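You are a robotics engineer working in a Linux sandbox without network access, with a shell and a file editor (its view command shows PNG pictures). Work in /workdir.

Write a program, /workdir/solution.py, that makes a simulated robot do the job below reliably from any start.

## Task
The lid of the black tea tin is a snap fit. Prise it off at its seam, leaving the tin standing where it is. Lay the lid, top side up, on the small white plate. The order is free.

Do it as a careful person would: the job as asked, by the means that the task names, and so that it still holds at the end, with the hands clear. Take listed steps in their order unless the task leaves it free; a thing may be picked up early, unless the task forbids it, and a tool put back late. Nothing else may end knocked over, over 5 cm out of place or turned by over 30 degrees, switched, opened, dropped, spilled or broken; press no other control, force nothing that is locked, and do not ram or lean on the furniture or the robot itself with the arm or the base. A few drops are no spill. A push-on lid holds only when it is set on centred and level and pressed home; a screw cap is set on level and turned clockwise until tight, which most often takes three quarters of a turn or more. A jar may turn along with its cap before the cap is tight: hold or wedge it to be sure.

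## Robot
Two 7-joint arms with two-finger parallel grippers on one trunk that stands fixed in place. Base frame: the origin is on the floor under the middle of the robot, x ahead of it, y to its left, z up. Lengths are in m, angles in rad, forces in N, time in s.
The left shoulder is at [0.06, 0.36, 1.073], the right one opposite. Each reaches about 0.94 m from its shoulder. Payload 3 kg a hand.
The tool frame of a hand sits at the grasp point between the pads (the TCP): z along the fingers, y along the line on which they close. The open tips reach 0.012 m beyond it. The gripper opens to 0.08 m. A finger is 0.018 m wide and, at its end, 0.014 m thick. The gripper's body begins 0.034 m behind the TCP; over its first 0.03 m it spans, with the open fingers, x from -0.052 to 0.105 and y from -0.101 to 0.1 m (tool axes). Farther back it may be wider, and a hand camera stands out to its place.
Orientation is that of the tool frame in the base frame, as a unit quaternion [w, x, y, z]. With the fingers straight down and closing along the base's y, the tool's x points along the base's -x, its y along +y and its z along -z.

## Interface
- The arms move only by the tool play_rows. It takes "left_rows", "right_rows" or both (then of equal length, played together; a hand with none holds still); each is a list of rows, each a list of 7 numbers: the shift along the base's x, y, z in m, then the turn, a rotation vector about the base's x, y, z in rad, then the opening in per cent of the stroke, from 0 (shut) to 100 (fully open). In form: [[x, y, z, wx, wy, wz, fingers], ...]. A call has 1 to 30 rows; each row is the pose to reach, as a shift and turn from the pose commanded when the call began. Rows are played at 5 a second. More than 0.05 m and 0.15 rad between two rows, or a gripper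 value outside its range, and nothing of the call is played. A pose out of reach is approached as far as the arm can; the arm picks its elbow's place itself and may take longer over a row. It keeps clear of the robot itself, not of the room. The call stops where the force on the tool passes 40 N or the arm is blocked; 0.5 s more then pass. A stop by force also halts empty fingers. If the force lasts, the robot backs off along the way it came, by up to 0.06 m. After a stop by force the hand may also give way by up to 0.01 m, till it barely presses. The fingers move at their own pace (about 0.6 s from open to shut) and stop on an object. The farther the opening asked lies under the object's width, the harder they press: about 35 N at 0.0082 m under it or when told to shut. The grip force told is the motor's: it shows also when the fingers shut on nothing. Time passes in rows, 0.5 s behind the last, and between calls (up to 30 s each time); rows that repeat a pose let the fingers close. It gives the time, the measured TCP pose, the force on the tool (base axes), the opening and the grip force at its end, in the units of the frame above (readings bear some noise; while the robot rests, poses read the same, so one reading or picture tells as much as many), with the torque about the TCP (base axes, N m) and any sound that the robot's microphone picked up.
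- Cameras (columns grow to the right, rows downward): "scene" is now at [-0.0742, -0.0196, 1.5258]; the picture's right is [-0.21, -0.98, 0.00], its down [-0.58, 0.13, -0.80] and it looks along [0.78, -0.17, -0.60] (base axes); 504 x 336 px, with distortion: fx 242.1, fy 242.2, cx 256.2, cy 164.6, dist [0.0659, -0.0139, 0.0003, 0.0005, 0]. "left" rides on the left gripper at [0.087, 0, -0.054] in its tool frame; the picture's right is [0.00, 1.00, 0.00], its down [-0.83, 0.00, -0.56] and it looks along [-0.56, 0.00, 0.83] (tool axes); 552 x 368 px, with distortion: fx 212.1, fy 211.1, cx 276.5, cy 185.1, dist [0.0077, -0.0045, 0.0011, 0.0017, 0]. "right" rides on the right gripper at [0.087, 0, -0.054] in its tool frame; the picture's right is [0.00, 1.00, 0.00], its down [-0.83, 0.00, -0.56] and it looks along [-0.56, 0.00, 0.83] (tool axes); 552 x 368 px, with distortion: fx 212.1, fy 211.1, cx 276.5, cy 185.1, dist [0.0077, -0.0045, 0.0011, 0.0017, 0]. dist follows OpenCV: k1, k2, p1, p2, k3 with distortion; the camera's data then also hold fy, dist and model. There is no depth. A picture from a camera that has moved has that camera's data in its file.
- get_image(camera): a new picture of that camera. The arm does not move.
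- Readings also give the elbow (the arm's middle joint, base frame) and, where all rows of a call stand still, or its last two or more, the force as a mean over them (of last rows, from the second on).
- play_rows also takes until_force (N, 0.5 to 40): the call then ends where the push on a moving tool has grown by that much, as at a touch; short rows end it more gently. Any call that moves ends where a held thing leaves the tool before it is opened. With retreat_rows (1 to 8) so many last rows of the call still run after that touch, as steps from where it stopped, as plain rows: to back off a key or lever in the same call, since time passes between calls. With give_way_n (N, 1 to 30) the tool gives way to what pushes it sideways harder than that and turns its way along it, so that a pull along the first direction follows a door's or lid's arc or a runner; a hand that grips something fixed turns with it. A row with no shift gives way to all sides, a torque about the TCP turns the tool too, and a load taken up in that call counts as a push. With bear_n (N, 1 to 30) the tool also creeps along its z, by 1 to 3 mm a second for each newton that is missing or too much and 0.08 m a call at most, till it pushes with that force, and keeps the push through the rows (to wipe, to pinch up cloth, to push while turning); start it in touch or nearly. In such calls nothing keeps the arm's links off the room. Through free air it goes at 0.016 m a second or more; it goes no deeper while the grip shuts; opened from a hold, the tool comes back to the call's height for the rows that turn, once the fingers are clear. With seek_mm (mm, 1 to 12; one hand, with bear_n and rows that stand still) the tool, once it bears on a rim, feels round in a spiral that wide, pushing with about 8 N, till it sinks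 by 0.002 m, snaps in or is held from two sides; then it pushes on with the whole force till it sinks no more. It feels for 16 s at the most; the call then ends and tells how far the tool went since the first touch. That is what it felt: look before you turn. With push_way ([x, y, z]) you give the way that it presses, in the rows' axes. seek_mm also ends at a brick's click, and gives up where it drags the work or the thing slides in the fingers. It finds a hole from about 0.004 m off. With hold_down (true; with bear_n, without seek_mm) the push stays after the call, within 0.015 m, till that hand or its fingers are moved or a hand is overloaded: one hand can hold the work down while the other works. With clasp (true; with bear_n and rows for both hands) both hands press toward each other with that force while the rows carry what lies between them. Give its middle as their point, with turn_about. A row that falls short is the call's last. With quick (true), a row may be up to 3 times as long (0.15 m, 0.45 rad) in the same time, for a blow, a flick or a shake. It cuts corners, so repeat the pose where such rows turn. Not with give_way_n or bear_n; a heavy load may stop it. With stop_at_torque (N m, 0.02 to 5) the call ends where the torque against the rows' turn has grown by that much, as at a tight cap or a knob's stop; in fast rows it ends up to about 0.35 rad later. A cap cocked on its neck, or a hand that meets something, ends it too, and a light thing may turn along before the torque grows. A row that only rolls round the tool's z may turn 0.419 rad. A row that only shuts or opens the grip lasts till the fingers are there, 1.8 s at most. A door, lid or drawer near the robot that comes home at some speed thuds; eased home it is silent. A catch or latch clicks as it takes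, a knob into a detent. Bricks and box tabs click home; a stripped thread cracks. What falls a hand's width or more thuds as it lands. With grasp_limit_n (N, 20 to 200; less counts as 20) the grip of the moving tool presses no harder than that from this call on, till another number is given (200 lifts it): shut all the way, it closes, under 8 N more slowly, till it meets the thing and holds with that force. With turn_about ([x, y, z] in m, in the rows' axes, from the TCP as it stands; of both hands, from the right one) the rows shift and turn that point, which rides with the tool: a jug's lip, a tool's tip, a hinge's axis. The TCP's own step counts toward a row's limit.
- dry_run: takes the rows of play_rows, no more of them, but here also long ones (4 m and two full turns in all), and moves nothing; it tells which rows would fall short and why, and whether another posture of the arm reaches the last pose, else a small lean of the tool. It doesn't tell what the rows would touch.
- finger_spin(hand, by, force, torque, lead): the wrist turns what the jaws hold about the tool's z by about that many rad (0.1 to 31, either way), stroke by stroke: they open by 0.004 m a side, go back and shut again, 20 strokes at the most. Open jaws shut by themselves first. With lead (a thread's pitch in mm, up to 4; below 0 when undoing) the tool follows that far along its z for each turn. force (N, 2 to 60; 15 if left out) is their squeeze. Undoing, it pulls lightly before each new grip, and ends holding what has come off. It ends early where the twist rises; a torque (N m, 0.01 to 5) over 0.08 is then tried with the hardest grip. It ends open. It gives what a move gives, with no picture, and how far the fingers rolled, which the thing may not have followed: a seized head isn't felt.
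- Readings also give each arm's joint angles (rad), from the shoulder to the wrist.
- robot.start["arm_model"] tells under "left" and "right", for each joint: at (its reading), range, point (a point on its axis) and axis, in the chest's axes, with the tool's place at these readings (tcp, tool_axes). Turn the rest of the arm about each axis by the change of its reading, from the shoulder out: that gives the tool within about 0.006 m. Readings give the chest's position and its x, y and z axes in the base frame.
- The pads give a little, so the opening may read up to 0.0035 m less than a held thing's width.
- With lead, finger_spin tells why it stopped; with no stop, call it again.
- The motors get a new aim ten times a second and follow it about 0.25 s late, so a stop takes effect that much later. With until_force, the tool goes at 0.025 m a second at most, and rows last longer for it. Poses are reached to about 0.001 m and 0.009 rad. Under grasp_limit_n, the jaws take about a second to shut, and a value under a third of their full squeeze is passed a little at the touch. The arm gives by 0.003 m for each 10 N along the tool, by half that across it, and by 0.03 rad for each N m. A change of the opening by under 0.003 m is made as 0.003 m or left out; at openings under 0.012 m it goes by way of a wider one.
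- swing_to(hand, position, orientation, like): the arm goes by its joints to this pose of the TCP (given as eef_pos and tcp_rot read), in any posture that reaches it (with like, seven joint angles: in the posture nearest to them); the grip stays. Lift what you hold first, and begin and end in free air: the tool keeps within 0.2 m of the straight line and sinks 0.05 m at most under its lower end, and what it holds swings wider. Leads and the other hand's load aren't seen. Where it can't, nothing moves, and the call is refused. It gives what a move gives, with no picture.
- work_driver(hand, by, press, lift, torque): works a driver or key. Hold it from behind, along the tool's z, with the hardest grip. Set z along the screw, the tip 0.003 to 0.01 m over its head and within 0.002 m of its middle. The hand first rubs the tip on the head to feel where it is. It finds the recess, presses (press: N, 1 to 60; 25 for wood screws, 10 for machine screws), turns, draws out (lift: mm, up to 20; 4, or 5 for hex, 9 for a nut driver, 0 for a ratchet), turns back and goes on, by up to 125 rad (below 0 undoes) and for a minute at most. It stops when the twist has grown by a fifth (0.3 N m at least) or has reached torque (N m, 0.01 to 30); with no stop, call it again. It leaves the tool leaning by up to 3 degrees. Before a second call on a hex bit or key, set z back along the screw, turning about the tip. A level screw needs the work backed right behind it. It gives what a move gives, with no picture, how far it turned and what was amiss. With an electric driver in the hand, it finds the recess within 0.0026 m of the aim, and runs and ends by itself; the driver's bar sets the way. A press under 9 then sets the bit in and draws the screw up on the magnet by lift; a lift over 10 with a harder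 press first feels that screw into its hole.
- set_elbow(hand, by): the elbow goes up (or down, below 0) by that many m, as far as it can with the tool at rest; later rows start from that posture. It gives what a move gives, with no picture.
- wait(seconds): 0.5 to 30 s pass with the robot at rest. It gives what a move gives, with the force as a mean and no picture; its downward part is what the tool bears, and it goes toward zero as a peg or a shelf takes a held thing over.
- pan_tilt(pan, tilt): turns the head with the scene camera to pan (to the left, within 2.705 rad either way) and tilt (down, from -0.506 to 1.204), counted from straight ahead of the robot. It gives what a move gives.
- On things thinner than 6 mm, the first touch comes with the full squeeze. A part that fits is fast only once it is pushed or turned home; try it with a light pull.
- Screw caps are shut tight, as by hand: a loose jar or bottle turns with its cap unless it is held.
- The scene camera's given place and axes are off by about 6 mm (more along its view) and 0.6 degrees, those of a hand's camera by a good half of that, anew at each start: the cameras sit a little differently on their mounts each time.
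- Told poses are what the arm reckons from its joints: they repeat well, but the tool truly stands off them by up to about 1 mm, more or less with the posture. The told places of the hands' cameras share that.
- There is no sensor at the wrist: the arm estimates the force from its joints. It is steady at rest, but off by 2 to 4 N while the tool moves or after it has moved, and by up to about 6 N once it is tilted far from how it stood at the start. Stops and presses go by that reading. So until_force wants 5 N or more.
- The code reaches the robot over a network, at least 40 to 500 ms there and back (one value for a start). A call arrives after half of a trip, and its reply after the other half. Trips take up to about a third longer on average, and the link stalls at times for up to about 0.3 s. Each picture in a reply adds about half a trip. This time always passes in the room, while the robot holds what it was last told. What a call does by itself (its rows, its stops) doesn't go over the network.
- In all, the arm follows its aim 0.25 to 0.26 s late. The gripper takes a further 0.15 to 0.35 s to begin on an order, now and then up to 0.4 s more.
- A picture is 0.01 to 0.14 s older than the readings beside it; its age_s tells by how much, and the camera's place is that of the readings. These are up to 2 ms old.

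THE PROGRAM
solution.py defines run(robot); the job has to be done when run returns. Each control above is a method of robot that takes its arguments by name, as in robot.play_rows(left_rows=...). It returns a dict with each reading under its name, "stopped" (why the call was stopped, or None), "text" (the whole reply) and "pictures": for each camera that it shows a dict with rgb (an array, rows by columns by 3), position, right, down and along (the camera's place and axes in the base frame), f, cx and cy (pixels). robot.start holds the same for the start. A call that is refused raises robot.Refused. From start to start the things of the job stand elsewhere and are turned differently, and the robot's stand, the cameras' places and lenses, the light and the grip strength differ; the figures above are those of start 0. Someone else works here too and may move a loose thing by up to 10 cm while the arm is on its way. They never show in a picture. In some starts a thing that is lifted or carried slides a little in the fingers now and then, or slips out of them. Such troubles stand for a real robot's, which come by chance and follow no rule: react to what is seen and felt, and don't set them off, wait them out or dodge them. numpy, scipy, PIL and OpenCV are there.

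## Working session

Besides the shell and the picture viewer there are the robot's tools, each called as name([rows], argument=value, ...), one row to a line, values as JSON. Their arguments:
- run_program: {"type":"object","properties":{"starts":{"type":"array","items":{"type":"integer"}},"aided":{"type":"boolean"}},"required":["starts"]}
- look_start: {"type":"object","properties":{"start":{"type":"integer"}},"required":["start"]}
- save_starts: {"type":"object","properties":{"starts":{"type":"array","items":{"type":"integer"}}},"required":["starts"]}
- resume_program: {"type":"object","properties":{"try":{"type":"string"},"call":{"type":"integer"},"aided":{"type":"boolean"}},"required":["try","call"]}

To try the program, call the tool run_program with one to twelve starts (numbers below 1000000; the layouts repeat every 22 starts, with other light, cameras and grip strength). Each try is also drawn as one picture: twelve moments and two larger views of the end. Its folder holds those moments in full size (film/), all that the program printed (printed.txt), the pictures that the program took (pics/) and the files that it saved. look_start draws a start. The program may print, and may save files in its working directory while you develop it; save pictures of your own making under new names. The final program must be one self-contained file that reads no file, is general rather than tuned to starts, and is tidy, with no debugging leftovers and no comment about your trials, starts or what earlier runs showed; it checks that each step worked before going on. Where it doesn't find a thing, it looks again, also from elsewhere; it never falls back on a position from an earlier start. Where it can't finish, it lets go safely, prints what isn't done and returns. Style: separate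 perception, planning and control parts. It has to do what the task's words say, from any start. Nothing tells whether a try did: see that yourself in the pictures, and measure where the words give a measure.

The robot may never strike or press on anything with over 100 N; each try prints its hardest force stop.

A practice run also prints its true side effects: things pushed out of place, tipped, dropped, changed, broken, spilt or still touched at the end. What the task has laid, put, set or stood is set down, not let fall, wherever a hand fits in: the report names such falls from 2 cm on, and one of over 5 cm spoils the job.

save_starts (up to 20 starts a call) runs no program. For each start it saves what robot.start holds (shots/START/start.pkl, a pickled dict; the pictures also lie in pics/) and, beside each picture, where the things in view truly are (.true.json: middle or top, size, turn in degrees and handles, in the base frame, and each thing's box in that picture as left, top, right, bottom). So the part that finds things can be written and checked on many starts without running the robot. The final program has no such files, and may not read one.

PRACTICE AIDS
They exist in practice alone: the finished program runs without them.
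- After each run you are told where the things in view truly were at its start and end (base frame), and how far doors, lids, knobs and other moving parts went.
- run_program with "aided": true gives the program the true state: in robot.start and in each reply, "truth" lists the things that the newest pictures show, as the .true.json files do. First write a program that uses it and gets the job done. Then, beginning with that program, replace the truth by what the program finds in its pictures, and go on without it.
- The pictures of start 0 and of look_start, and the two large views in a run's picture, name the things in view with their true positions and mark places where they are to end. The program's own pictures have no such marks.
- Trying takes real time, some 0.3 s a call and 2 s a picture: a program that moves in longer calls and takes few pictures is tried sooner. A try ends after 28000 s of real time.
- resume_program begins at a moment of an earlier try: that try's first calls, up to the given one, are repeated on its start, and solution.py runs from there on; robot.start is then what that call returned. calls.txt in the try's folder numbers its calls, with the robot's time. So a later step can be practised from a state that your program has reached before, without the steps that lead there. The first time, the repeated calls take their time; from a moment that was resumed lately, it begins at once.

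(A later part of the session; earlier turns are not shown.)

```bash
cd /workdir; ls; cat dev/build.sh; wc -l dev/parts/*.py; cat dev/parts/a_head.py; cat dev/parts/d_control.py
```

```text
__pycache__
dev
pics
runs
shots
solution.py
start0
#!/bin/bash
# build.sh [verbosity]  (no argument: the clean program)
cd /workdir/dev/parts
cat a_head.py b_perception.py c_planning.py d_control.py > /workdir/dev/percep.py
cp /workdir/dev/percep.py /workdir/solution.py
if [ -n "$1" ]; then sed "s/^VERB=1/VERB=$1/; s/^RESUME=None/RESUME=${2:-None}/; s/^UPSET=0/UPSET=${3:-0}/" z_debug.py >> /workdir/solution.py; fi
python3 -m py_compile /workdir/solution.py
   79 dev/parts/a_head.py
  264 dev/parts/b_perception.py
  450 dev/parts/c_planning.py
  479 dev/parts/d_control.py
   86 dev/parts/z_debug.py
 1358 total
"""Prise the snap lid off the tea tin and lay it, top side up, on the plate.

One hand grips the tin just under the lid's rim and pitches: its pads hold the
tin down while the fingers' edges lever the rim up. The loose lid is wider than
the jaws open, so it is taken by its slightly narrower top and set down by
touch. Where no one hand reaches both tin and plate, the lid changes hands on
the counter. Lengths are in m, angles in rad, all in the base frame.
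"""
import re
from collections import namedtuple
from contextlib import contextmanager
from itertools import chain, product

import cv2
import numpy as np
from scipy.ndimage import gaussian_filter, map_coordinates, maximum_filter1d
from scipy.optimize import least_squares
from scipy.spatial.transform import Rotation

# The workplace and the things.
COUNTER = 0.89
WORK_MIDDLE, WORK_HALF = np.array([0.84, -0.04, 0.0]), (0.28, 0.45)
NEAR = (0.07, 0.07)             # how far round a rough place a thing is sought
SEAM = COUNTER + 0.098          # underside of the rim of the shut lid
LID_HEIGHT = 0.0184
LID_STEP = 0.003                # height of the lid's narrower top
LID_GRIP = 0.0768               # opening of the jaws on that top
WALL_GRIP = 0.003               # and on one of the lid's walls
LID_HALF, LID_CORNER = 0.0378, 0.014
LID_WALL = 0.0393               # from its middle to the middle of a wall
BEAD = 0.001                    # a loose lid rests this much higher on the tin
TIN_GRIP = 0.0733
PLATE_RADIUS, PLATE_RIM = 0.099, COUNTER + 0.019
PLATE_FLAT, PLATE_WELL = 0.064, COUNTER + 0.006     # radius and height of its flat middle

# The gripper, in its tool frame.
TIP, FINGER_HALF = 0.0122, 0.00875
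PAD_CORNER = np.array([FINGER_HALF, 0.0094, -0.004])    # y from the pad's face

UP = np.array([0.0, 0.0, 1.0])
SIDES = {"left": 1, "right": -1}

Pose = namedtuple("Pose", "position rotation")
Found = namedtuple("Found", "centre yaw")


class Trouble(Exception):
    """A step cannot be finished."""


def unit(vector):
    return np.asarray(vector, float) / np.linalg.norm(vector)


def flat(point):
    return np.array([point[0], point[1], 0.0])


def bearing(vector):
    return np.arctan2(vector[1], vector[0])


def direction(heading):
    return np.array([np.cos(heading), np.sin(heading), 0.0])


def wrap(angle, period=2 * np.pi):
    return (angle + period / 2) % period - period / 2


def turn(vector):
    return Rotation.from_rotvec(vector).as_matrix()


def tool_pose(reply, side):
    w, x, y, z = reply[side + "_tcp_rot"]
    return Pose(np.array(reply[side + "_eef_pos"], float),
                Rotation.from_quat([x, y, z, w]).as_matrix())


# ------------------------------------------------------------------- control

class Link:
    """Calls to the robot. Keeps the newest readings and whether the lid was last
    heard to pop off or to snap on."""

    def __init__(self, robot):
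        self.robot, self.state, self.lid_loose = robot, robot.start, False

    def call(self, name, **arguments):
        try:
            reply = getattr(self.robot, name)(**arguments)
        except self.robot.Refused as refusal:
            raise Trouble(f"{name} was refused: {refusal}") from refusal
        self.state = {**self.state, **reply}
        for line in reply["text"].splitlines():
            if line.startswith("heard"):
                for sound in re.findall(r"pop|snap", line):
                    self.lid_loose = sound == "pop"
        return reply

    def picture(self, camera):
        return self.call("get_image", camera=camera)["pictures"][camera]


class Hand:
    """One arm with its gripper and camera."""

    def __init__(self, link, side):
        self.link, self.side = link, side
        self.arm = ArmModel(link.state, side)
        self.aim, self.jaws = self.pose, 100.0
        self.mount = calibrate_mount(link.state["pictures"][side], self.pose, self.opening)

    @property
    def pose(self):
        return tool_pose(self.link.state, self.side)

    @property
    def opening(self):
        return self.link.state[self.side + "_opening"]

    @property
    def posture(self):
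        return np.array(self.link.state[self.side + "_joint angles"])

    def look(self):
        picture, tool = self.link.picture(self.side), self.pose
        view = View(picture, Pose(tool.position + tool.rotation @ self.mount.position,
                                  tool.rotation @ self.mount.rotation))
        view.hide_fingers(tool, self.opening)
        return view

    def row(self, pose):
        twist = Rotation.from_matrix(pose.rotation @ self.aim.rotation.T).as_rotvec()
        return [float(v) for v in (*(pose.position - self.aim.position), *twist, self.jaws)]

    def play(self, poses, **options):
        """Play poses as rows. Tells why they were stopped, or None."""
        for first in range(0, len(poses), 30):
            batch = poses[first:first + 30]
            reply = self.link.call("play_rows", **{self.side + "_rows": [self.row(p) for p in batch]}, **options)
            if reply["stopped"]:
                self.aim = self.pose
                return reply["stopped"]
            self.aim = batch[-1]
        return None

    def line(self, poses, speed):
        """Rows along straight ways through poses, with one of rest at the end."""
        rows = []
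        for start, end in zip([self.aim, *poses], poses):
            twist = Rotation.from_matrix(end.rotation @ start.rotation.T).magnitude()
            count = int(max(np.linalg.norm(end.position - start.position), twist / 3) / (0.2 * speed)) + 1
            rows += [between(start, end, k / count) for k in range(1, count + 1)]
        return rows + rows[-1:]

    def follow(self, poses, speed, **options):
        stopped = self.play(self.line(poses, speed), **options)
        error = np.linalg.norm(self.pose.position - poses[-1].position)
        if error > 0.004:
            self.aim = self.pose
        if stopped or error > 0.008:
            raise Trouble(f"the {self.side} hand did not get where it should ({stopped or 'fell short'})")

    def move(self, pose, speed=0.2, **options):
        self.follow([pose], speed, **options)

    def feel_to(self, pose, speed=0.025):
        """Move where something may be in the way, and give up at a touch."""
        self.move(pose, speed, until_force=8)

    def try_to(self, pose, speed):
        """Move as far toward a pose as the arm can."""
        self.play(self.line([pose], speed))
        if np.linalg.norm(self.pose.position - pose.position) > 0.004:
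            self.aim = self.pose

    def settle(self, pose, speed=0.1, tolerance=0.0008):
        """Move through free air and take out what error remains."""
        self.move(pose, speed)
        for _ in range(4):
            if np.linalg.norm(self.pose.position - pose.position) > tolerance:
                self.aim = Pose(self.pose.position, self.aim.rotation)
                self.move(pose)

    def lower_to_touch(self, depth, speed=0.006):
        """Go down slowly; tells whether something was met within that depth."""
        return bool(self.play(self.line([shifted(self.aim, -depth * UP)], speed), until_force=5))

    def set_jaws(self, opening):
        if opening != self.jaws:
            self.jaws = float(opening)
            self.play([self.aim] * 5)

    def swing(self, pose, posture=None):
        like = {} if posture is None else {"like": [float(q) for q in posture]}
        x, y, z, w = Rotation.from_matrix(pose.rotation).as_quat()
        reply = self.link.call("swing_to", hand=self.side, position=[float(v) for v in pose.position],
                               orientation=[float(v) for v in (w, x, y, z)], **like)
        self.aim = self.pose
        if reply["stopped"] or np.linalg.norm(self.pose.position - pose.position) > 0.01:
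            raise Trouble(f"the {self.side} arm's swing ended early ({reply['stopped']})")
        self.aim = pose

    def rise(self):
        """Go up from the work, as far as the arm can, to where it may swing."""
        if self.aim.position[2] < STAGE_HEIGHT - 0.02:
            self.try_to(shifted(self.aim, 0.04 * UP), 0.1)
            self.try_to(staged(self.aim), 0.15)

    def park(self):
        parked = park_pose(self.side)
        if np.linalg.norm(self.aim.position - parked.position) < 0.01:
            return
        if np.allclose(self.aim.rotation, parked.rotation, atol=0.1):
            self.move(parked)
        else:
            self.rise()
            self.swing(parked, self.arm.solve(parked, self.arm.zero[None], 40)[0])


def required(plan):
    if not plan:
        raise Trouble("no hand reaches the lid where it lies")
    return plan


class Job:
    """The steps of the job. Each begins with a fresh look at how things stand."""

    def __init__(self, robot):
        self.link = Link(robot)
        self.hands = {side: Hand(self.link, side) for side in SIDES}
        self.plan = Planner([hand.arm for hand in self.hands.values()])
        self.lid = None
        self.lid_lifted = self.lid_laid = False
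        self.side_up = "top"    # or "inside"; None when the lid may have fallen

    def do(self):
        """Work on until the lid is seen lying on the plate. Gives the last trouble, or None."""
        trouble, repeats = "the lid did not stay where it was laid", 0
        for _ in range(40):
            try:
                self.survey()
                if self.lid_laid and self.on_plate():
                    return None
                self.next_step()
            except Trouble as error:
                repeats = repeats + 1 if str(error) == trouble else 0
                trouble = str(error)
                if repeats == 5:
                    break
        return trouble

    def next_step(self):
        if not self.link.lid_loose:
            self.prise()
        elif self.side_up is None and on_plate_slope(self.lid, self.plan.plate):
            self.nudge()
        elif self.side_up is None:
            self.feel()
        elif self.side_up == "top":
            leg = self.plan.carry(self.lid)
            self.carry(*leg) if leg else self.slide()
        elif self.on_plate():
            self.carry(*required(self.plan.fetch(self.lid)))
        else:
            flip = self.plan.flip(self.lid)
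            self.flip(*flip) if flip else self.slide()

    def on_plate(self):
        return np.linalg.norm(flat(self.lid.centre - self.plan.plate)) < 0.05

    def only(self, side):
        """One hand, with the other out of its way."""
        for other in self.hands.values():
            if other.side != side:
                other.park()
        return self.hands.get(side)

    def view_of(self, point):
        arm = min(self.plan.arms, key=lambda arm: np.linalg.norm(point - arm.shoulder))
        hand = self.only(arm.side)
        hand.move(viewing_pose(arm, point))
        return hand.look()

    def search(self, name, spot, find, overview):
        """Spot a thing in the overview and make sure of it from close by. Failing
        that, look for it from several places along the counter."""
        places = (WORK_MIDDLE + [x, y, 0] for x in (-0.12, 0.12) for y in (-0.28, 0, 0.28))
        for view in chain([overview], map(self.view_of, places)):
            for rough in spot(view):
                found = find(self.view_of(rough), rough)
                if found:
                    return found
        raise Trouble(f"the {name} was not found")

    def likely_lids(self, view):
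        if not self.lid_lifted:
            return spot_lid(view, TIN_TOP, WORK_MIDDLE, WORK_HALF)
        view.hide_box(self.plan.tin, 0, 0.05, COUNTER, TIN_TOP)
        return spot_lid(view, COUNTER + LID_HEIGHT, WORK_MIDDLE, WORK_HALF) + [self.plan.tin + TIN_TOP * UP]

    def lid_near(self, view, rough):
        """The lid near a place: on the tin, on the counter or on the plate."""
        if rough[2] > SEAM:
            return find_lid(view, TIN_TOP - BEAD * (not self.link.lid_loose), rough, NEAR)
        view.hide_box(self.plan.tin, 0, 0.05, COUNTER, TIN_TOP)
        lid = find_lid(view, COUNTER + LID_HEIGHT, rough, NEAR)
        if lid and np.linalg.norm(flat(lid.centre - self.plan.plate)) < PLATE_RADIUS:
            return find_lid(view, PLATE_WELL + LID_HEIGHT, lid.centre, NEAR) or lid
        return lid

    def survey(self):
        self.only(None)
        overview = self.link.picture("scene")
        self.plan.plate = self.search("plate", lambda view: spot_plate(view, WORK_MIDDLE, WORK_HALF),
                                      lambda view, rough: find_plate(view, rough, NEAR), View(overview)).centre
        self.lid = self.search("lid", self.likely_lids, self.lid_near, View(overview))
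        if self.lid.centre[2] > SEAM:
            self.plan.tin, self.side_up = flat(self.lid.centre), "top"

    def stage(self, approach, pose):
        hand = self.only(approach.side)
        hand.swing(pose, approach.posture)
        return hand

    def sight(self, hand, tolerance=0.02):
        """Place the lid anew with the hand's camera; it has to lie about where it was planned for."""
        seen = find_lid(hand.look(), self.lid.centre[2], self.lid.centre, NEAR)
        turned = seen and wrap(seen.yaw - self.lid.yaw, np.pi / 2)
        if not seen or np.linalg.norm(seen.centre - self.lid.centre) > tolerance or abs(turned) > 0.2:
            raise Trouble("the lid is no longer where it was seen")
        self.lid = Found(seen.centre, self.lid.yaw + turned)

    def prise(self):
        approach = self.plan.prise(self.lid)
        self.lid = Found(self.lid.centre, approach.heading)
        path = prise_path(self.lid)
        hand = self.stage(approach, path[0])
        try:
            for index in (1, 2):
                self.sight(hand)
                path = prise_path(self.lid)
                hand.settle(path[index], 0.15)
            self.sight(hand, 0.012)
            hand.move(path[3], 0.05)
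            hand.move(path[4], 0.02)
            self.lever(hand, path[4])
        finally:
            hand.set_jaws(100)
            if hand.aim.position[2] < TIN_TOP:
                hand.try_to(at_height(hand.aim, path[3].position[2]), 0.02)
                hand.try_to(drawn_back(hand.aim, 0.06), 0.06)
            hand.try_to(path[0], 0.2)

    def lever(self, hand, grip):
        """Grip the tin under the rim, bear down a little and pitch until the lid
        pops. Then lift the rim clear of the bead, lest the lid slip back on."""
        hand.set_jaws(0)
        if abs(hand.opening - TIN_GRIP) > 0.002:
            raise Trouble("the fingers did not get round the tin")
        pressed, popped_at = shifted(grip, -0.002 * UP), np.inf
        for angle in np.radians(np.arange(6, 43, 6)):
            if hand.play([levered(pressed, angle - back) for back in np.radians([4, 2, 0, 0])]):
                break
            if self.link.lid_loose:
                popped_at = min(popped_at, angle)
            if angle > popped_at + 0.2:
                break
        hand.move(hand.pose)
        hand.set_jaws(95)
        if self.link.lid_loose:
            hand.move(shifted(hand.aim, 0.003 * UP), 0.01)
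        hand.move(shifted(hand.aim, -0.006 * UP), 0.01)
        if not self.link.lid_loose:
            raise Trouble("the lid did not come loose")

    @contextmanager
    def handling(self, approach, hold):
        """The hand, staged for a hold of the lid. If the work is broken off, it sets
        down what it still holds; in the end it lets go and rises."""
        self.lid = Found(self.lid.centre, approach.heading)
        hand = self.stage(approach, pick_path(self.lid, hold)[0])
        self.lid_laid, self.side_up = False, None
        try:
            yield hand
        finally:
            if self.holds_lid(hand, hold):
                hand.lower_to_touch(hand.aim.position[2] - COUNTER, 0.02)
            self.let_go(hand, hold)
            hand.rise()
            hand.set_jaws(100)

    @staticmethod
    def holds_lid(hand, hold):
        return hand.jaws == 0 and abs(hand.opening - (WALL_GRIP if hold.wall else LID_GRIP)) < 0.0025

    @staticmethod
    def let_go(hand, hold):
        hand.set_jaws(50 if hold.wall else 100)

    def carry(self, approach, hold, drop):
        """Take the lid on one leg of its way."""
        with self.handling(approach, hold) as hand:
            (self.pinch if hold.wall else self.pick)(hand, hold)
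            self.lay(hand, drop, hold)
            self.side_up = "inside" if hold.wall else "top"

    def straddle(self, hand, hold):
        """Get the fingertips down on either side of the lid's top. A short squeeze
        tells whether they are, and centres the lid between them. Gives the pose of the hold."""
        self.sight(hand)
        hand.settle(pick_path(self.lid, hold)[1])
        self.sight(hand)
        hand.feel_to(pick_path(self.lid, hold)[2])
        for aside in (0, 0.001, -0.001):
            self.sight(hand)
            _, _, over, on = (shifted(pose, aside * pose.rotation[:, 1]) for pose in pick_path(self.lid, hold))
            hand.settle(shifted(on, 0.0055 * UP), 0.02, 0.0003)
            hand.move(shifted(on, 0.001 * UP), 0.01)
            hand.set_jaws(92)
            between_pads = abs(hand.opening - LID_GRIP) < 0.0015
            hand.set_jaws(100)
            if between_pads:
                return on
            hand.move(over, 0.02)
        raise Trouble("the fingers did not get round the lid")

    def pick(self, hand, hold):
        """Take the lid by its top, with both fingertips standing on its shoulders."""
        on = self.straddle(hand, hold)
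        hand.move(shifted(on, -0.0015 * UP), 0.005)
        hand.set_jaws(92)
        if abs(hand.opening - LID_GRIP) > 0.0025:
            raise Trouble("the fingers missed the lid")
        hand.set_jaws(0)
        if not self.link.lid_loose:
            raise Trouble("the lid snapped back on")
        self.lid_lifted = True
        hand.move(shifted(on, 0.012 * UP), 0.02)

    def pinch(self, hand, hold):
        """Take an upturned lid by a wall, with one finger inside it."""
        hand.settle(shifted(hold_pose(self.lid, hold), 0.1 * UP))
        self.sight(hand)
        astride = hold_pose(self.lid, hold)
        hand.set_jaws(30)
        hand.settle(shifted(astride, 0.03 * UP))
        hand.feel_to(shifted(astride, 0.006 * UP))
        hand.lower_to_touch(0.006)
        hand.set_jaws(0)
        if not self.holds_lid(hand, hold):
            raise Trouble("the fingers missed the lid's wall")

    def lay(self, hand, drop, hold):
        """Bring the lid low over its place, make sure of that, and set it down by touch."""
        for _ in range(4):
            hand.follow(carry_path(self.lid, drop, hold, self.plan.tin), 0.1)
            if not self.holds_lid(hand, hold):
                raise Trouble("the lid slipped out of the fingers")
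            self.lid = Found(flat(drop.centre) + CARRY_TOPS[0] * UP, drop.yaw)
            onto_plate = drop.centre[2] > PLATE_RIM
            if not onto_plate or self.plate_stayed(hand):
                if self.touch_down(hand, hold_pose(drop, hold)) or onto_plate:
                    self.let_go(hand, hold)
                    hand.move(shifted(hand.aim, 0.016 * UP), 0.03)
                    self.lid_laid = onto_plate and not hold.wall
                    return
                self.plan.bad_spots.append(drop.centre)
            drop = self.plan.new_drop(hand.arm, self.lid, hand.posture, hold)
        raise Trouble("no place for the lid could be made sure of")

    def plate_stayed(self, hand):
        """Look for the plate round the held lid, or else from the head, and note where it is."""
        view = hand.look()
        view.hide_box(*self.lid, LID_HALF + 0.003, self.lid.centre[2] - LID_HEIGHT, self.lid.centre[2])
        seen = (find_plate(view, self.plan.plate, (0.13, 0.13))
                or find_plate(View(self.link.picture("scene")), WORK_MIDDLE, WORK_HALF))
        if not seen:
            raise Trouble("the plate is no longer where it was seen")
        stayed = np.linalg.norm(seen.centre - self.plan.plate) < 0.008
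        self.plan.plate = seen.centre
        return stayed

    @staticmethod
    def touch_down(hand, down):
        """Lower the lid until it is felt to rest. Tells whether it lies as low as it should."""
        hand.feel_to(shifted(down, 0.016 * UP))
        for _ in range(3):
            hand.lower_to_touch(hand.aim.position[2] - down.position[2] + 0.008)
            if hand.pose.position[2] < down.position[2] + 0.003:
                return True
        return False

    @contextmanager
    def fingertips(self, plan):
        """The hand of a planned stroke, shut and over its beginning, and the rest of its path."""
        approach, path = required(plan)
        hand = self.stage(approach, path[0])
        try:
            hand.set_jaws(0)
            hand.settle(path[1])
            yield hand, path[2:]
        finally:
            hand.rise()
            hand.set_jaws(100)

    def feel(self):
        """Touch the middle of a fallen lid: the height tells which side is up."""
        floor = self.lid.centre - (LID_HEIGHT - LID_STEP) * UP
        with self.fingertips(self.plan.stroke([floor])) as (hand, (lowest,)):
            hand.feel_to(shifted(lowest, 0.03 * UP))
            if not hand.lower_to_touch(0.04):
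                raise Trouble("the fallen lid was not felt")
            hollow = hand.pose.position[2] - lowest.position[2] < (LID_HEIGHT - LID_STEP) / 2
            self.side_up = "inside" if hollow else "top"

    def nudge(self):
        """Push a lid that has fallen on the plate's rim to where it lies flat."""
        with self.fingertips(self.plan.stroke(nudge_points(self.lid, self.plan.plate))) as (hand, path):
            hand.feel_to(path[0])
            hand.play(hand.line(path[1:], 0.02), until_force=8)

    def slide(self):
        """Press on a lid that cannot be taken where it lies, and draw it out into the open."""
        self.plan.bad_spots.append(self.lid.centre)
        height = COUNTER + (LID_STEP if self.side_up == "inside" else LID_HEIGHT)
        with self.fingertips(self.plan.slide(self.lid, height)) as (hand, path):
            hand.feel_to(shifted(path[0], 0.025 * UP))
            if not hand.lower_to_touch(0.03):
                raise Trouble("the fallen lid was not felt")
            hand.follow([shifted(pose, -0.0025 * UP) for pose in path], 0.04)

    def flip(self, approach, flip):
        """Turn an upturned lid over."""
        with self.handling(approach, flip.hold) as hand:
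            self.pinch(hand, flip.hold)
            path = flip_path(self.lid, flip)
            hand.follow([*path.swerve, shifted(path.stand, 0.015 * UP)], 0.2)
            if not self.holds_lid(hand, flip.hold) or not hand.lower_to_touch(0.03):
                raise Trouble("the lid could not be stood on its edge")
            hand.play(hand.line(path.lean, 0.015))
            self.let_go(hand, flip.hold)
            hand.move(path.clear, 0.04)


def run(robot):
    job = Job(robot)
    trouble = job.do()
    try:
        job.only(None)
    except Trouble as error:
        print("A hand could not be parked:", error)
    if trouble:
        undone = "laid on the plate" if job.link.lid_loose else "prised off or laid on the plate"
        print(f"Not done: the lid is not {undone}; {trouble}.")
```

```bash
cd /workdir; cat dev/parts/c_planning.py
```

```text
# ------------------------------------------------------------------ planning

STAGE_HEIGHT = COUNTER + 0.31   # the arms swing at this height only
TIN_TOP = SEAM + LID_HEIGHT + BEAD
CARRY_TOPS = np.linspace(PLATE_RIM + 0.015, TIN_TOP + 0.008, 7) + LID_HEIGHT
FLIP_HEIGHTS = (COUNTER + 0.09, TIN_TOP + 0.07)
PITCHES = np.radians([80, 70, 63, 55, 46, 38])

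# How a hand holds the lid. inset: how far short of its middle. wall: 0 for the hold
# across its top, 1 or -1 for a pinch of the left or right wall of an upturned lid.
Hold = namedtuple("Hold", "pitch inset wall roll", defaults=(0, 0.0))
Approach = namedtuple("Approach", "side heading posture")
Flip = namedtuple("Flip", "hold height sense spot heading")
FlipPath = namedtuple("FlipPath", "swerve stand lean clear")

# What a plan must offer, from the best down to the least: the arm's ease, the
# hold's inset, and how far short of the plate's middle the lid may lie.
Demand = namedtuple("Demand", "ease inset shortfall")
DEMANDS = [Demand(0.6, 0.006, 0), Demand(0.4, 0.010, 0.005), Demand(0.3, 0.014, 0.012),
           Demand(0.2, 0.016, 0.02), Demand(0.1, 0.016, 0.028), Demand(0.05, 0.016, 0.036)]


# The hand as balls: middle in the tool frame and radius. Wrist, palm, camera.
HAND_BALLS = np.array([(0, 0, -z, 0.046) for z in (0.12, 0.16, 0.2, 0.25)]
                      + [(0, y, -0.065, 0.034) for y in (-0.07, -0.035, 0, 0.035, 0.07)]
                      + [(0.087, 0, -0.06, 0.03)])


def hand_balls(tool):
    return tool.position[..., None, :] + HAND_BALLS[:, :3] @ tool.rotation.swapaxes(-1, -2)


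def distance_to_tin(points, tin):
    beside = np.linalg.norm((points - tin)[..., :2], axis=-1) - 0.053
    return np.hypot(beside.clip(0), (points[..., 2] - TIN_TOP).clip(0))


class ArmModel:
    """Kinematics of one arm, for many postures at once."""

    def __init__(self, start, side):
        model = start["arm_model"][side]
        axes, chest = np.array(start["chest axes"]).T, np.array(start["chest position"])
        self.side = side
        self.zero = np.array(model["at"])
        self.low, self.high = np.array(model["range"]).T
        self.points = np.array(model["point"]) @ axes.T + chest
        self.axes = np.array([unit(a) for a in model["axis"]]) @ axes.T
        self.tool = Pose(axes @ model["tcp"] + chest, axes @ np.array(model["tool_axes"]).T)
        self.shoulder = self.points[0]
        self.seeds = np.random.default_rng(0).uniform(
            [-1.2, -0.3, -1.0, 1.0, -2.6, 0.0, -3.3], [1.2, 1.0, 1.0, 2.6, 2.6, 1.6, 1.7], (40, 7))

    def forward(self, postures):
        """Tool poses, and a point on and the direction of each joint's axis."""
        rotation, shift = np.tile(np.eye(3), (len(postures), 1, 1)), np.zeros((len(postures), 3))
        points, axes = [], []
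        for point, axis, angles in zip(self.points, self.axes, (postures - self.zero).T):
            points.append(rotation @ point + shift)
            axes.append(rotation @ axis)
            rotation = rotation @ turn(np.outer(angles, axis))
            shift = points[-1] - rotation @ point
        tool = Pose(rotation @ self.tool.position + shift, rotation @ self.tool.rotation)
        return tool, np.stack(points, 1), np.stack(axes, 1)

    def linearise(self, postures, pose):
        tool, points, axes = self.forward(postures)
        twist = Rotation.from_matrix(pose.rotation @ tool.rotation.transpose(0, 2, 1)).as_rotvec()
        jacobian = np.concatenate([np.cross(axes, tool.position[:, None] - points), 0.2 * axes], 2)
        return np.c_[pose.position - tool.position, 0.2 * twist], jacobian.transpose(0, 2, 1)

    def solve(self, pose, postures, rounds):
        """Postures for a pose, found near the given ones and kept off the joint limits."""
        for left in range(rounds, 0, -1):
            error, jacobian = self.linearise(postures, pose)
            push = 0.3 * (postures.clip(self.low + 0.5, self.high - 0.5) - postures) * (left > 4)
            damping = (1e-4 + 0.05 * (error ** 2).sum(1))[:, None, None] * np.eye(6)
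            transposed = jacobian.transpose(0, 2, 1)
            rest = error[..., None] - jacobian @ push[..., None]
            step = push + (transposed @ np.linalg.solve(jacobian @ transposed + damping, rest))[..., 0]
            step /= np.maximum(1, np.abs(step).max(1, keepdims=True) / 0.5)
            postures = (postures + step).clip(self.low, self.high)
        return postures

    def clearance(self, postures, gaps):
        """Least gap between forearm, wrist or palm and the room, given the gaps of points."""
        tool, points, axes = self.forward(postures)
        wrist = points[:, 4]
        forearm = axes[:, 4] * np.sign(((points[:, 3] - wrist) * axes[:, 4]).sum(1, keepdims=True))
        arm = [wrist + t * forearm for t in (0.08, 0.16, 0.24, 0.32)]
        arm += [wrist + t * axes[:, 5] for t in (-0.07, -0.035, 0, 0.035, 0.07)]
        centres = np.concatenate([np.stack(arm, 1), hand_balls(tool)], 1)
        return (gaps(centres) - np.r_[[0.055] * 4, [0.05] * 5, HAND_BALLS[:, 3]]).min(1)

    def stretch_left(self, pose):
        """How much farther the arm could stretch at a pose, at best."""
        to_shoulder = self.shoulder - (pose.position - 0.207 * pose.rotation[:, 2])
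        along = to_shoulder @ pose.rotation[:, 2]
        return 0.7195 - np.hypot(along, np.sqrt(to_shoulder @ to_shoulder - along ** 2) - 0.088)

    def swivel(self, postures):
        """How far the elbow is swung aside from straight up."""
        _, points, _ = self.forward(postures)
        normal = np.cross(points[:, 3] - self.shoulder, points[:, 4] - self.shoulder)
        upright = np.cross(UP, points[:, 4] - self.shoulder)
        cosine = (normal * upright).sum(1) / np.linalg.norm(normal, axis=1) / np.linalg.norm(upright, axis=1)
        return np.arccos(cosine.clip(-1, 1))

    def follow(self, path, gaps, posture=None):
        """The ease with which the arm follows a path (1: at ease, under 0: not at
        all) and the posture to begin it in."""
        stretch = min(self.stretch_left(pose) for pose in path) / 0.025
        if stretch < 0:
            return -1.0, None
        postures = self.seeds if posture is None else np.array([posture])
        first = postures = self.solve(path[0], postures, 40 if posture is None else 4)
        ease = np.full(len(postures), min(stretch, 1.0))
        for pose in path:
            postures = self.solve(pose, postures, 14)
            error, _ = self.linearise(postures, pose)
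            limits = np.minimum(postures - self.low, self.high - postures).min(1)
            ease = np.minimum.reduce([ease, limits / 0.4, self.clearance(postures, gaps) / 0.02,
                                      (0.9 - self.swivel(postures)) / 0.5])
            ease[np.linalg.norm(error, axis=1) > 0.001] = -1
            if ease.max() < 0:
                return -1.0, None
        best = np.argmax(ease - 0.4 * self.swivel(first) * (ease > 0) + (ease > 0))
        return ease[best], first[best]


def tool_rotation(heading, pitch):
    """Fingers along the heading and pitched down, jaws level, camera on top."""
    ahead = direction(heading)
    z = ahead * np.cos(pitch) - UP * np.sin(pitch)
    x = ahead * np.sin(pitch) + UP * np.cos(pitch)
    return np.column_stack([x, np.cross(z, x), z])


def shifted(pose, shift):
    return Pose(pose.position + shift, pose.rotation)


def rolled(pose, angle):
    return Pose(pose.position, pose.rotation @ turn(angle * UP))


def at_height(pose, height):
    return Pose(flat(pose.position) + height * UP, pose.rotation)


def between(start, end, share):
    twist = Rotation.from_matrix(end.rotation @ start.rotation.T).as_rotvec()
    return Pose(start.position + share * (end.position - start.position), turn(share * twist) @ start.rotation)


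def drawn_back(pose, distance):
    return shifted(pose, -distance * unit(flat(pose.rotation[:, 2])))


def staged(pose):
    """The pose drawn back and up to where the arm may swing."""
    return at_height(drawn_back(pose, 0.09), STAGE_HEIGHT)


def park_pose(side):
    return Pose(np.array([0.36, 0.52 * SIDES[side], STAGE_HEIGHT + 0.02]), np.diag([-1.0, 1.0, -1.0]))


def viewing_pose(arm, point):
    """The parked hand brought to where its camera sees a point ahead of the fingers."""
    way = flat(point - arm.shoulder) - [0.17, 0, 0]
    way *= min(1, 0.66 / np.linalg.norm(way))
    parked = park_pose(arm.side)
    return Pose(flat(arm.shoulder) + way + parked.position[2] * UP, parked.rotation)


def face_headings(arm, lid):
    """Headings square to a thing's faces, the one most in line with the arm first."""
    radial = bearing(lid.centre - arm.shoulder)
    off = wrap(lid.yaw - radial, np.pi / 2)
    return radial + off, radial + off - np.copysign(np.pi / 2, off)


def prise_path(lid):
    """Stage, look-out, in front of the tin, round the tin, and just under the rim,
    for a lid that is turned to the hand's heading."""
    ahead = direction(lid.yaw)
    grip = Pose(flat(lid.centre) - 0.024 * ahead + (SEAM - FINGER_HALF - 0.001) * UP, tool_rotation(lid.yaw, 0))
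    return [staged(grip), shifted(grip, 0.07 * UP - 0.06 * ahead),
            shifted(grip, -0.004 * UP - 0.05 * ahead), shifted(grip, -0.004 * UP), grip]


def levered(grip, angle):
    """The gripping pose pitched about the middle of the pads."""
    pads = grip.rotation @ [0, 0, 0.004]
    pitch = turn(-angle * grip.rotation[:, 1])
    return Pose(grip.position + pads - pitch @ pads, pitch @ grip.rotation)


def tips_pose(point, heading, pitch):
    """The pose with the fingertips' lowest edge at a point."""
    rotation = tool_rotation(heading, pitch)
    return Pose(point - rotation @ [-FINGER_HALF, 0, TIP], rotation)


def hold_pose(lid, hold):
    """The fingertips on the shoulders, or astride a wall, of a lid that is turned to their heading."""
    point = lid.centre - hold.inset * direction(lid.yaw) + hold.wall * LID_WALL * direction(lid.yaw + np.pi / 2)
    depth = LID_HEIGHT - LID_STEP - 0.002 if hold.wall else LID_STEP
    return rolled(tips_pose(point - depth * UP, lid.yaw, hold.pitch), hold.roll)


def pick_path(lid, hold):
    """Stage, look-out, just over the lid, and on it."""
    on = hold_pose(lid, hold)
    return [staged(on), shifted(on, 0.05 * UP), shifted(on, 0.010 * UP), on]


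def carry_path(start, end, hold, tin):
    """The hand's way with the lid between two of its places, ending low over the
    second. It keeps as low as the plate's rim and the tin allow."""
    count = int(np.linalg.norm(flat(end.centre - start.centre)) / 0.03) + 2
    lids = [Found(flat(start.centre + share * (end.centre - start.centre)),
                  start.yaw + share * wrap(end.yaw - start.yaw)) for share in np.linspace(0, 1, count)]
    tops = [next((top for top in CARRY_TOPS if passes_tin(lid._replace(centre=lid.centre + top * UP), hold, tin)),
                 CARRY_TOPS[-1]) for lid in lids]
    path = [hold_pose(lid._replace(centre=lid.centre + top * UP), hold)
            for lid, top in zip(lids, maximum_filter1d(tops, 3))]
    return path + [at_height(path[-1], hold_pose(Found(CARRY_TOPS[0] * UP, 0), hold).position[2])]


def passes_tin(lid, hold, tin):
    """Whether a lid held lower than the tin's top, and the hand on it, are clear of the tin."""
    gaps = distance_to_tin(hand_balls(hold_pose(lid, hold)), tin) - HAND_BALLS[:, 3]
    return distance_to_tin(lid.centre, tin) > 0.07 and gaps.min() > 0.02


def flip_path(lid, flip):
    """The hand pinches a wall of the upturned lid, lifts it, rolls half a turn and
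    stands it on its far edge. It leans the lid back, which pivots between the pads,
    and lets it down along the inner finger, so that it comes to lie on the spot."""
    pinch = hold_pose(lid, flip.hold)
    far_edge = pinch.rotation.T @ (lid.centre + LID_WALL * direction(lid.yaw) - pinch.position)
    level = tool_rotation(flip.heading, np.radians(13))
    foot, axis = flip.spot + 0.055 * direction(flip.heading), level[:, 1]
    stand = Pose(foot - level @ far_edge, level)
    lean = [Pose(foot + turn(angle * axis) @ (stand.position - foot) - 0.001 * UP, turn(-0.3 * angle * axis) @ level)
            for angle in (0.2, 0.4, 0.6)]
    clear = Pose(drawn_back(lean[-1], 0.1).position - 0.012 * UP, turn(-0.7 * axis) @ level)
    lifted, over = at_height(pinch, flip.height), at_height(stand, flip.height)
    swerve = [rolled(lifted, flip.sense * angle) for angle in np.linspace(0, np.pi, 6)]
    swerve += [between(swerve[-1], over, share) for share in np.linspace(0, 1, 7)[1:]]
    return FlipPath(swerve, stand, lean, clear)


def on_plate_slope(lid, plate):
    """Whether a lid may rest on the plate's slope or rim, and not flat in its well or on the counter."""
    radii = np.linalg.norm((lid_outline(lid)[0] - plate)[:, :2], axis=1)
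    return lid.centre[2] < SEAM and radii.max() > PLATE_FLAT and radii.min() < PLATE_RADIUS + 0.008


def nudge_points(lid, plate):
    """The way of shut fingertips that slide a lid down into the plate's well or,
    if it leans on the plate from outside, off its rim."""
    outward = flat(lid.centre - plate)
    radius = np.linalg.norm(outward)
    ends = (radius + 0.08, 0.057) if radius < PLATE_RADIUS else (radius - 0.08, PLATE_RADIUS)
    radii = np.linspace(*ends, 8)
    heights = np.interp(radii, (0.057, 0.078), (PLATE_WELL + 0.008, PLATE_RIM + 0.004))
    return flat(plate) + np.outer(radii, outward / radius) + np.outer(heights, UP)


class Planner:
    """Chooses the hand and its way for each step, from where tin and plate stand."""

    def __init__(self, arms):
        self.arms, self.tin, self.plate, self.bad_spots = arms, None, None, []

    def prise(self, lid):
        options = []
        for arm in self.arms:
            for heading in face_headings(arm, lid):
                path = prise_path(Found(lid.centre, heading))
                ease, posture = arm.follow(path + [levered(path[-1], a) for a in (0.25, 0.5)], self.gaps_at_tin)
                aside = abs(heading - bearing(lid.centre - arm.shoulder))
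                options.append((min(ease, 0.8) - 0.02 * aside, Approach(arm.side, heading, posture)))
        ease, approach = max(options, key=lambda option: option[0])
        if ease < 0.05:
            raise Trouble("no hand reaches the tin's seam")
        return approach

    def gaps_at_tin(self, points):
        """How far points are from the counter and the flat things on it."""
        beside = np.linalg.norm((points - self.plate)[..., :2], axis=-1) - PLATE_RADIUS
        over = points[..., 2] - (PLATE_RIM + 0.002)
        return np.minimum(points[..., 2] - (COUNTER + 0.008), np.maximum(beside, over))

    def gaps(self, points):
        return np.minimum(self.gaps_at_tin(points), distance_to_tin(points, self.tin))

    def free_spots(self, xs, ys, from_tin):
        """Places of a grid on the counter that leave the lid room."""
        keep_off = [(self.tin, from_tin), (self.plate, PLATE_RADIUS + 0.065)] + [(bad, 0.05) for bad in self.bad_spots]
        return [spot for spot in (np.array([x, y, COUNTER]) for x, y in product(xs, ys))
                if all(np.linalg.norm(flat(spot - thing)) > gap for thing, gap in keep_off)]

    def relay_spots(self):
        """Free places between the arms, the handiest first."""
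        spots = self.free_spots((0.72, 0.76, 0.80), np.arange(-0.15, 0.16, 0.03), 0.15)
        return sorted(spots, key=lambda spot: np.hypot(spot[0], abs(spot[1]) + 0.3))[:4]

    def open_spots(self, near):
        """Free places for a fallen lid. First come those well off the tin and
        the counter's edge, in easy reach and near by."""
        def cost(spot):
            reach = min(np.linalg.norm(flat(spot - arm.shoulder)) for arm in self.arms)
            return (max(0, 0.2 - np.linalg.norm(flat(spot - self.tin))) + 2 * max(0, reach - 0.79)
                    + 0.5 * max(0, 0.76 - spot[0]) + 0.25 * np.linalg.norm(flat(spot - near)))

        return sorted(self.free_spots((0.70, 0.74, 0.78, 0.82), np.arange(-0.46, 0.2, 0.04), 0.12), key=cost)

    def drop(self, arm, lid, route, posture, hold, spot, demand):
        """How the lid will lie on a spot when the arm, at the end of a route, takes it there. Or None."""
        radial = bearing(spot - arm.shoulder)
        if spot[2] > COUNTER:
            spot = spot - demand.shortfall * direction(radial)
        for off in (0, 0.3, -0.3, 0.6, -0.6, 0.9, -0.9):
            drop = Found(spot + LID_HEIGHT * UP, radial + off)
            down = hold_pose(drop, hold)
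            way = carry_path(lid or drop, drop, hold, self.tin)
            if arm.follow(route + way[:-1:2] + [way[-1], down, staged(down)], self.gaps, posture)[0] >= demand.ease:
                return drop
        return None

    def new_drop(self, arm, lid, posture, hold):
        """Where the lid goes from where it is held: on the plate or else on the counter."""
        for spot in [flat(self.plate) + PLATE_WELL * UP] + self.relay_spots():
            for demand in DEMANDS[1:]:
                drop = self.drop(arm, lid, [], posture, hold, spot, demand)
                if drop:
                    return drop
        raise Trouble("there is no place in reach to lay the lid")

    def fingers_fit(self, lid):
        """Whether both fingertips on a lid stay off the plate's rim."""
        tips = [lid.centre + side * 0.047 * direction(lid.yaw + np.pi / 2) for side in (-1, 1)]
        return lid.centre[2] > PLATE_RIM + LID_STEP or all(
            np.linalg.norm(flat(tip - self.plate)) > PLATE_RADIUS + 0.012 for tip in tips)

    def leg(self, arm, lid, spot, demand, holds):
        """One hand's way with the lid to a spot: approach, hold and drop, or None."""
        faces = [Found(lid.centre, heading) for heading in face_headings(arm, lid)]
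        for hold in holds:
            for face in filter(self.fingers_fit, faces):
                route = pick_path(face, hold)
                ease, posture = arm.follow(route, self.gaps)
                drop = ease >= demand.ease and self.drop(arm, face, route, posture, hold, spot, demand)
                if drop:
                    return Approach(arm.side, face.yaw, posture), hold, drop
        return None

    def carry(self, lid):
        """The next leg of the lid's way: straight to the plate or, where that is too
        far, to a place from which the rest can be done. Or None."""
        well = flat(self.plate) + PLATE_WELL * UP
        for demand in DEMANDS:
            holds = [Hold(pitch, demand.inset) for pitch in PITCHES]
            finishers = []
            for arm in sorted(self.arms, key=lambda arm: np.linalg.norm(well - arm.shoulder)):
                fit = [hold for hold in holds if self.drop(arm, None, [], None, hold, well, demand)]
                leg = self.leg(arm, lid, well, demand, fit)
                if leg:
                    return leg
                finishers.append((arm, fit))
            if not any(fit for _, fit in finishers):
                continue
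            for spot in self.relay_spots():
                for first in self.arms:
                    leg = self.leg(first, lid, spot, demand, holds)
                    if leg and any(self.leg(arm, leg[2], well, demand, fit) for arm, fit in finishers):
                        return leg
        return None

    def stroke(self, points):
        """Approach and path that take the shut fingertips through points: stage,
        over the first of them, and along. Or None."""
        options = []
        for pitch in PITCHES:
            for arm in self.arms:
                for heading in bearing(points[0] - arm.shoulder) + np.array([0, 0.5, -0.5, 1.0, -1.0, 1.4, -1.4]):
                    poses = [tips_pose(point, heading, pitch) for point in points]
                    path = [staged(poses[0]), shifted(poses[0], 0.05 * UP), *poses]
                    ease, posture = arm.follow(path + [staged(poses[-1])], self.gaps)
                    options.append((ease, Approach(arm.side, heading, posture), path))
            ease, approach, path = max(options, key=lambda option: option[0])
            if ease > 0.5:
                break
        return (approach, path) if ease > 0.05 else None

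    def can_slide(self, start, end):
        """Whether a lid on the straight way between two places runs into neither tin nor plate."""
        points = np.linspace(start, end, 20)
        for thing, gap in ((self.tin, 0.105), (self.plate, PLATE_RADIUS + 0.055)):
            ranges = np.linalg.norm((points - thing)[:, :2], axis=1)
            if ranges.min() < min(gap, ranges[0] - 0.002):
                return False
        return np.linalg.norm(flat(start - self.plate)) > PLATE_RADIUS

    def slide(self, lid, height):
        """Approach and path for sliding a fallen lid out into the open, with the
        fingertips at a height on its middle. Or None."""
        spots = [spot for spot in self.open_spots(lid.centre) if self.can_slide(lid.centre, spot)]
        ways = (np.linspace(flat(lid.centre), flat(spot), 6) + height * UP for spot in spots[:8])
        return next(filter(None, map(self.stroke, ways)), None)

    def fetch(self, lid):
        """The leg that takes an upturned lid, by a wall, to an open spot. Or None."""
        holds = [Hold(pitch, 0.006, wall) for pitch, wall in product(PITCHES, (1, -1))]
        legs = (self.leg(arm, lid, spot, DEMANDS[3], holds)
                for spot, arm in product(self.open_spots(lid.centre)[:6], self.arms))
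        return next(filter(None, legs), None)

    def flip(self, lid):
        """Approach and plan for turning an upturned lid over onto an open spot. Or None.
        The pinch is made with the camera underneath, so that it is on top after the roll."""
        grips = [(arm, Found(lid.centre, heading), Hold(np.radians(70), 0.011, wall, np.pi))
                 for arm in self.arms for heading in face_headings(arm, lid) for wall in (1, -1)]
        grips = [(arm, face, hold) for arm, face, hold in grips
                 if self.fingers_fit(face) and arm.follow([hold_pose(face, hold)], self.gaps)[0] > 0.2]
        for spot, height, (arm, face, hold) in product(self.open_spots(lid.centre)[:10], FLIP_HEIGHTS, grips):
            for off, sense in ((-0.6, -1), (0.6, 1), (-0.6, 1), (0.6, -1)):
                flip = Flip(hold, height, sense, spot, bearing(spot - arm.shoulder) + off)
                pinch, path = hold_pose(face, hold), flip_path(face, flip)
                poses = [staged(pinch), pinch, *path.swerve, path.stand, path.lean[-1], path.clear, staged(path.clear)]
                if self.lid_passes(lid, pinch, path) and all(self.hand_gap(pose) > 0.004 for pose in poses):
                    ease, posture = arm.follow(poses, self.gaps)
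                    if ease > 0.2:
                        return Approach(arm.side, face.yaw, posture), flip
        return None

    def hand_gap(self, pose):
        return (self.gaps(hand_balls(pose)) - HAND_BALLS[:, 3]).min()

    def lid_passes(self, lid, pinch, path):
        """Whether the pinched lid stays off the tin as it is turned, and off the plate as it is stood up."""
        middle = pinch.rotation.T @ (lid.centre - pinch.position)
        middles = np.array([pose.position + pose.rotation @ middle for pose in [*path.swerve[1:], path.stand]])
        return (distance_to_tin(middles, self.tin).min() > 0.055
                and np.linalg.norm(flat(middles[-1] - self.plate)) > PLATE_RADIUS + 0.05)
```

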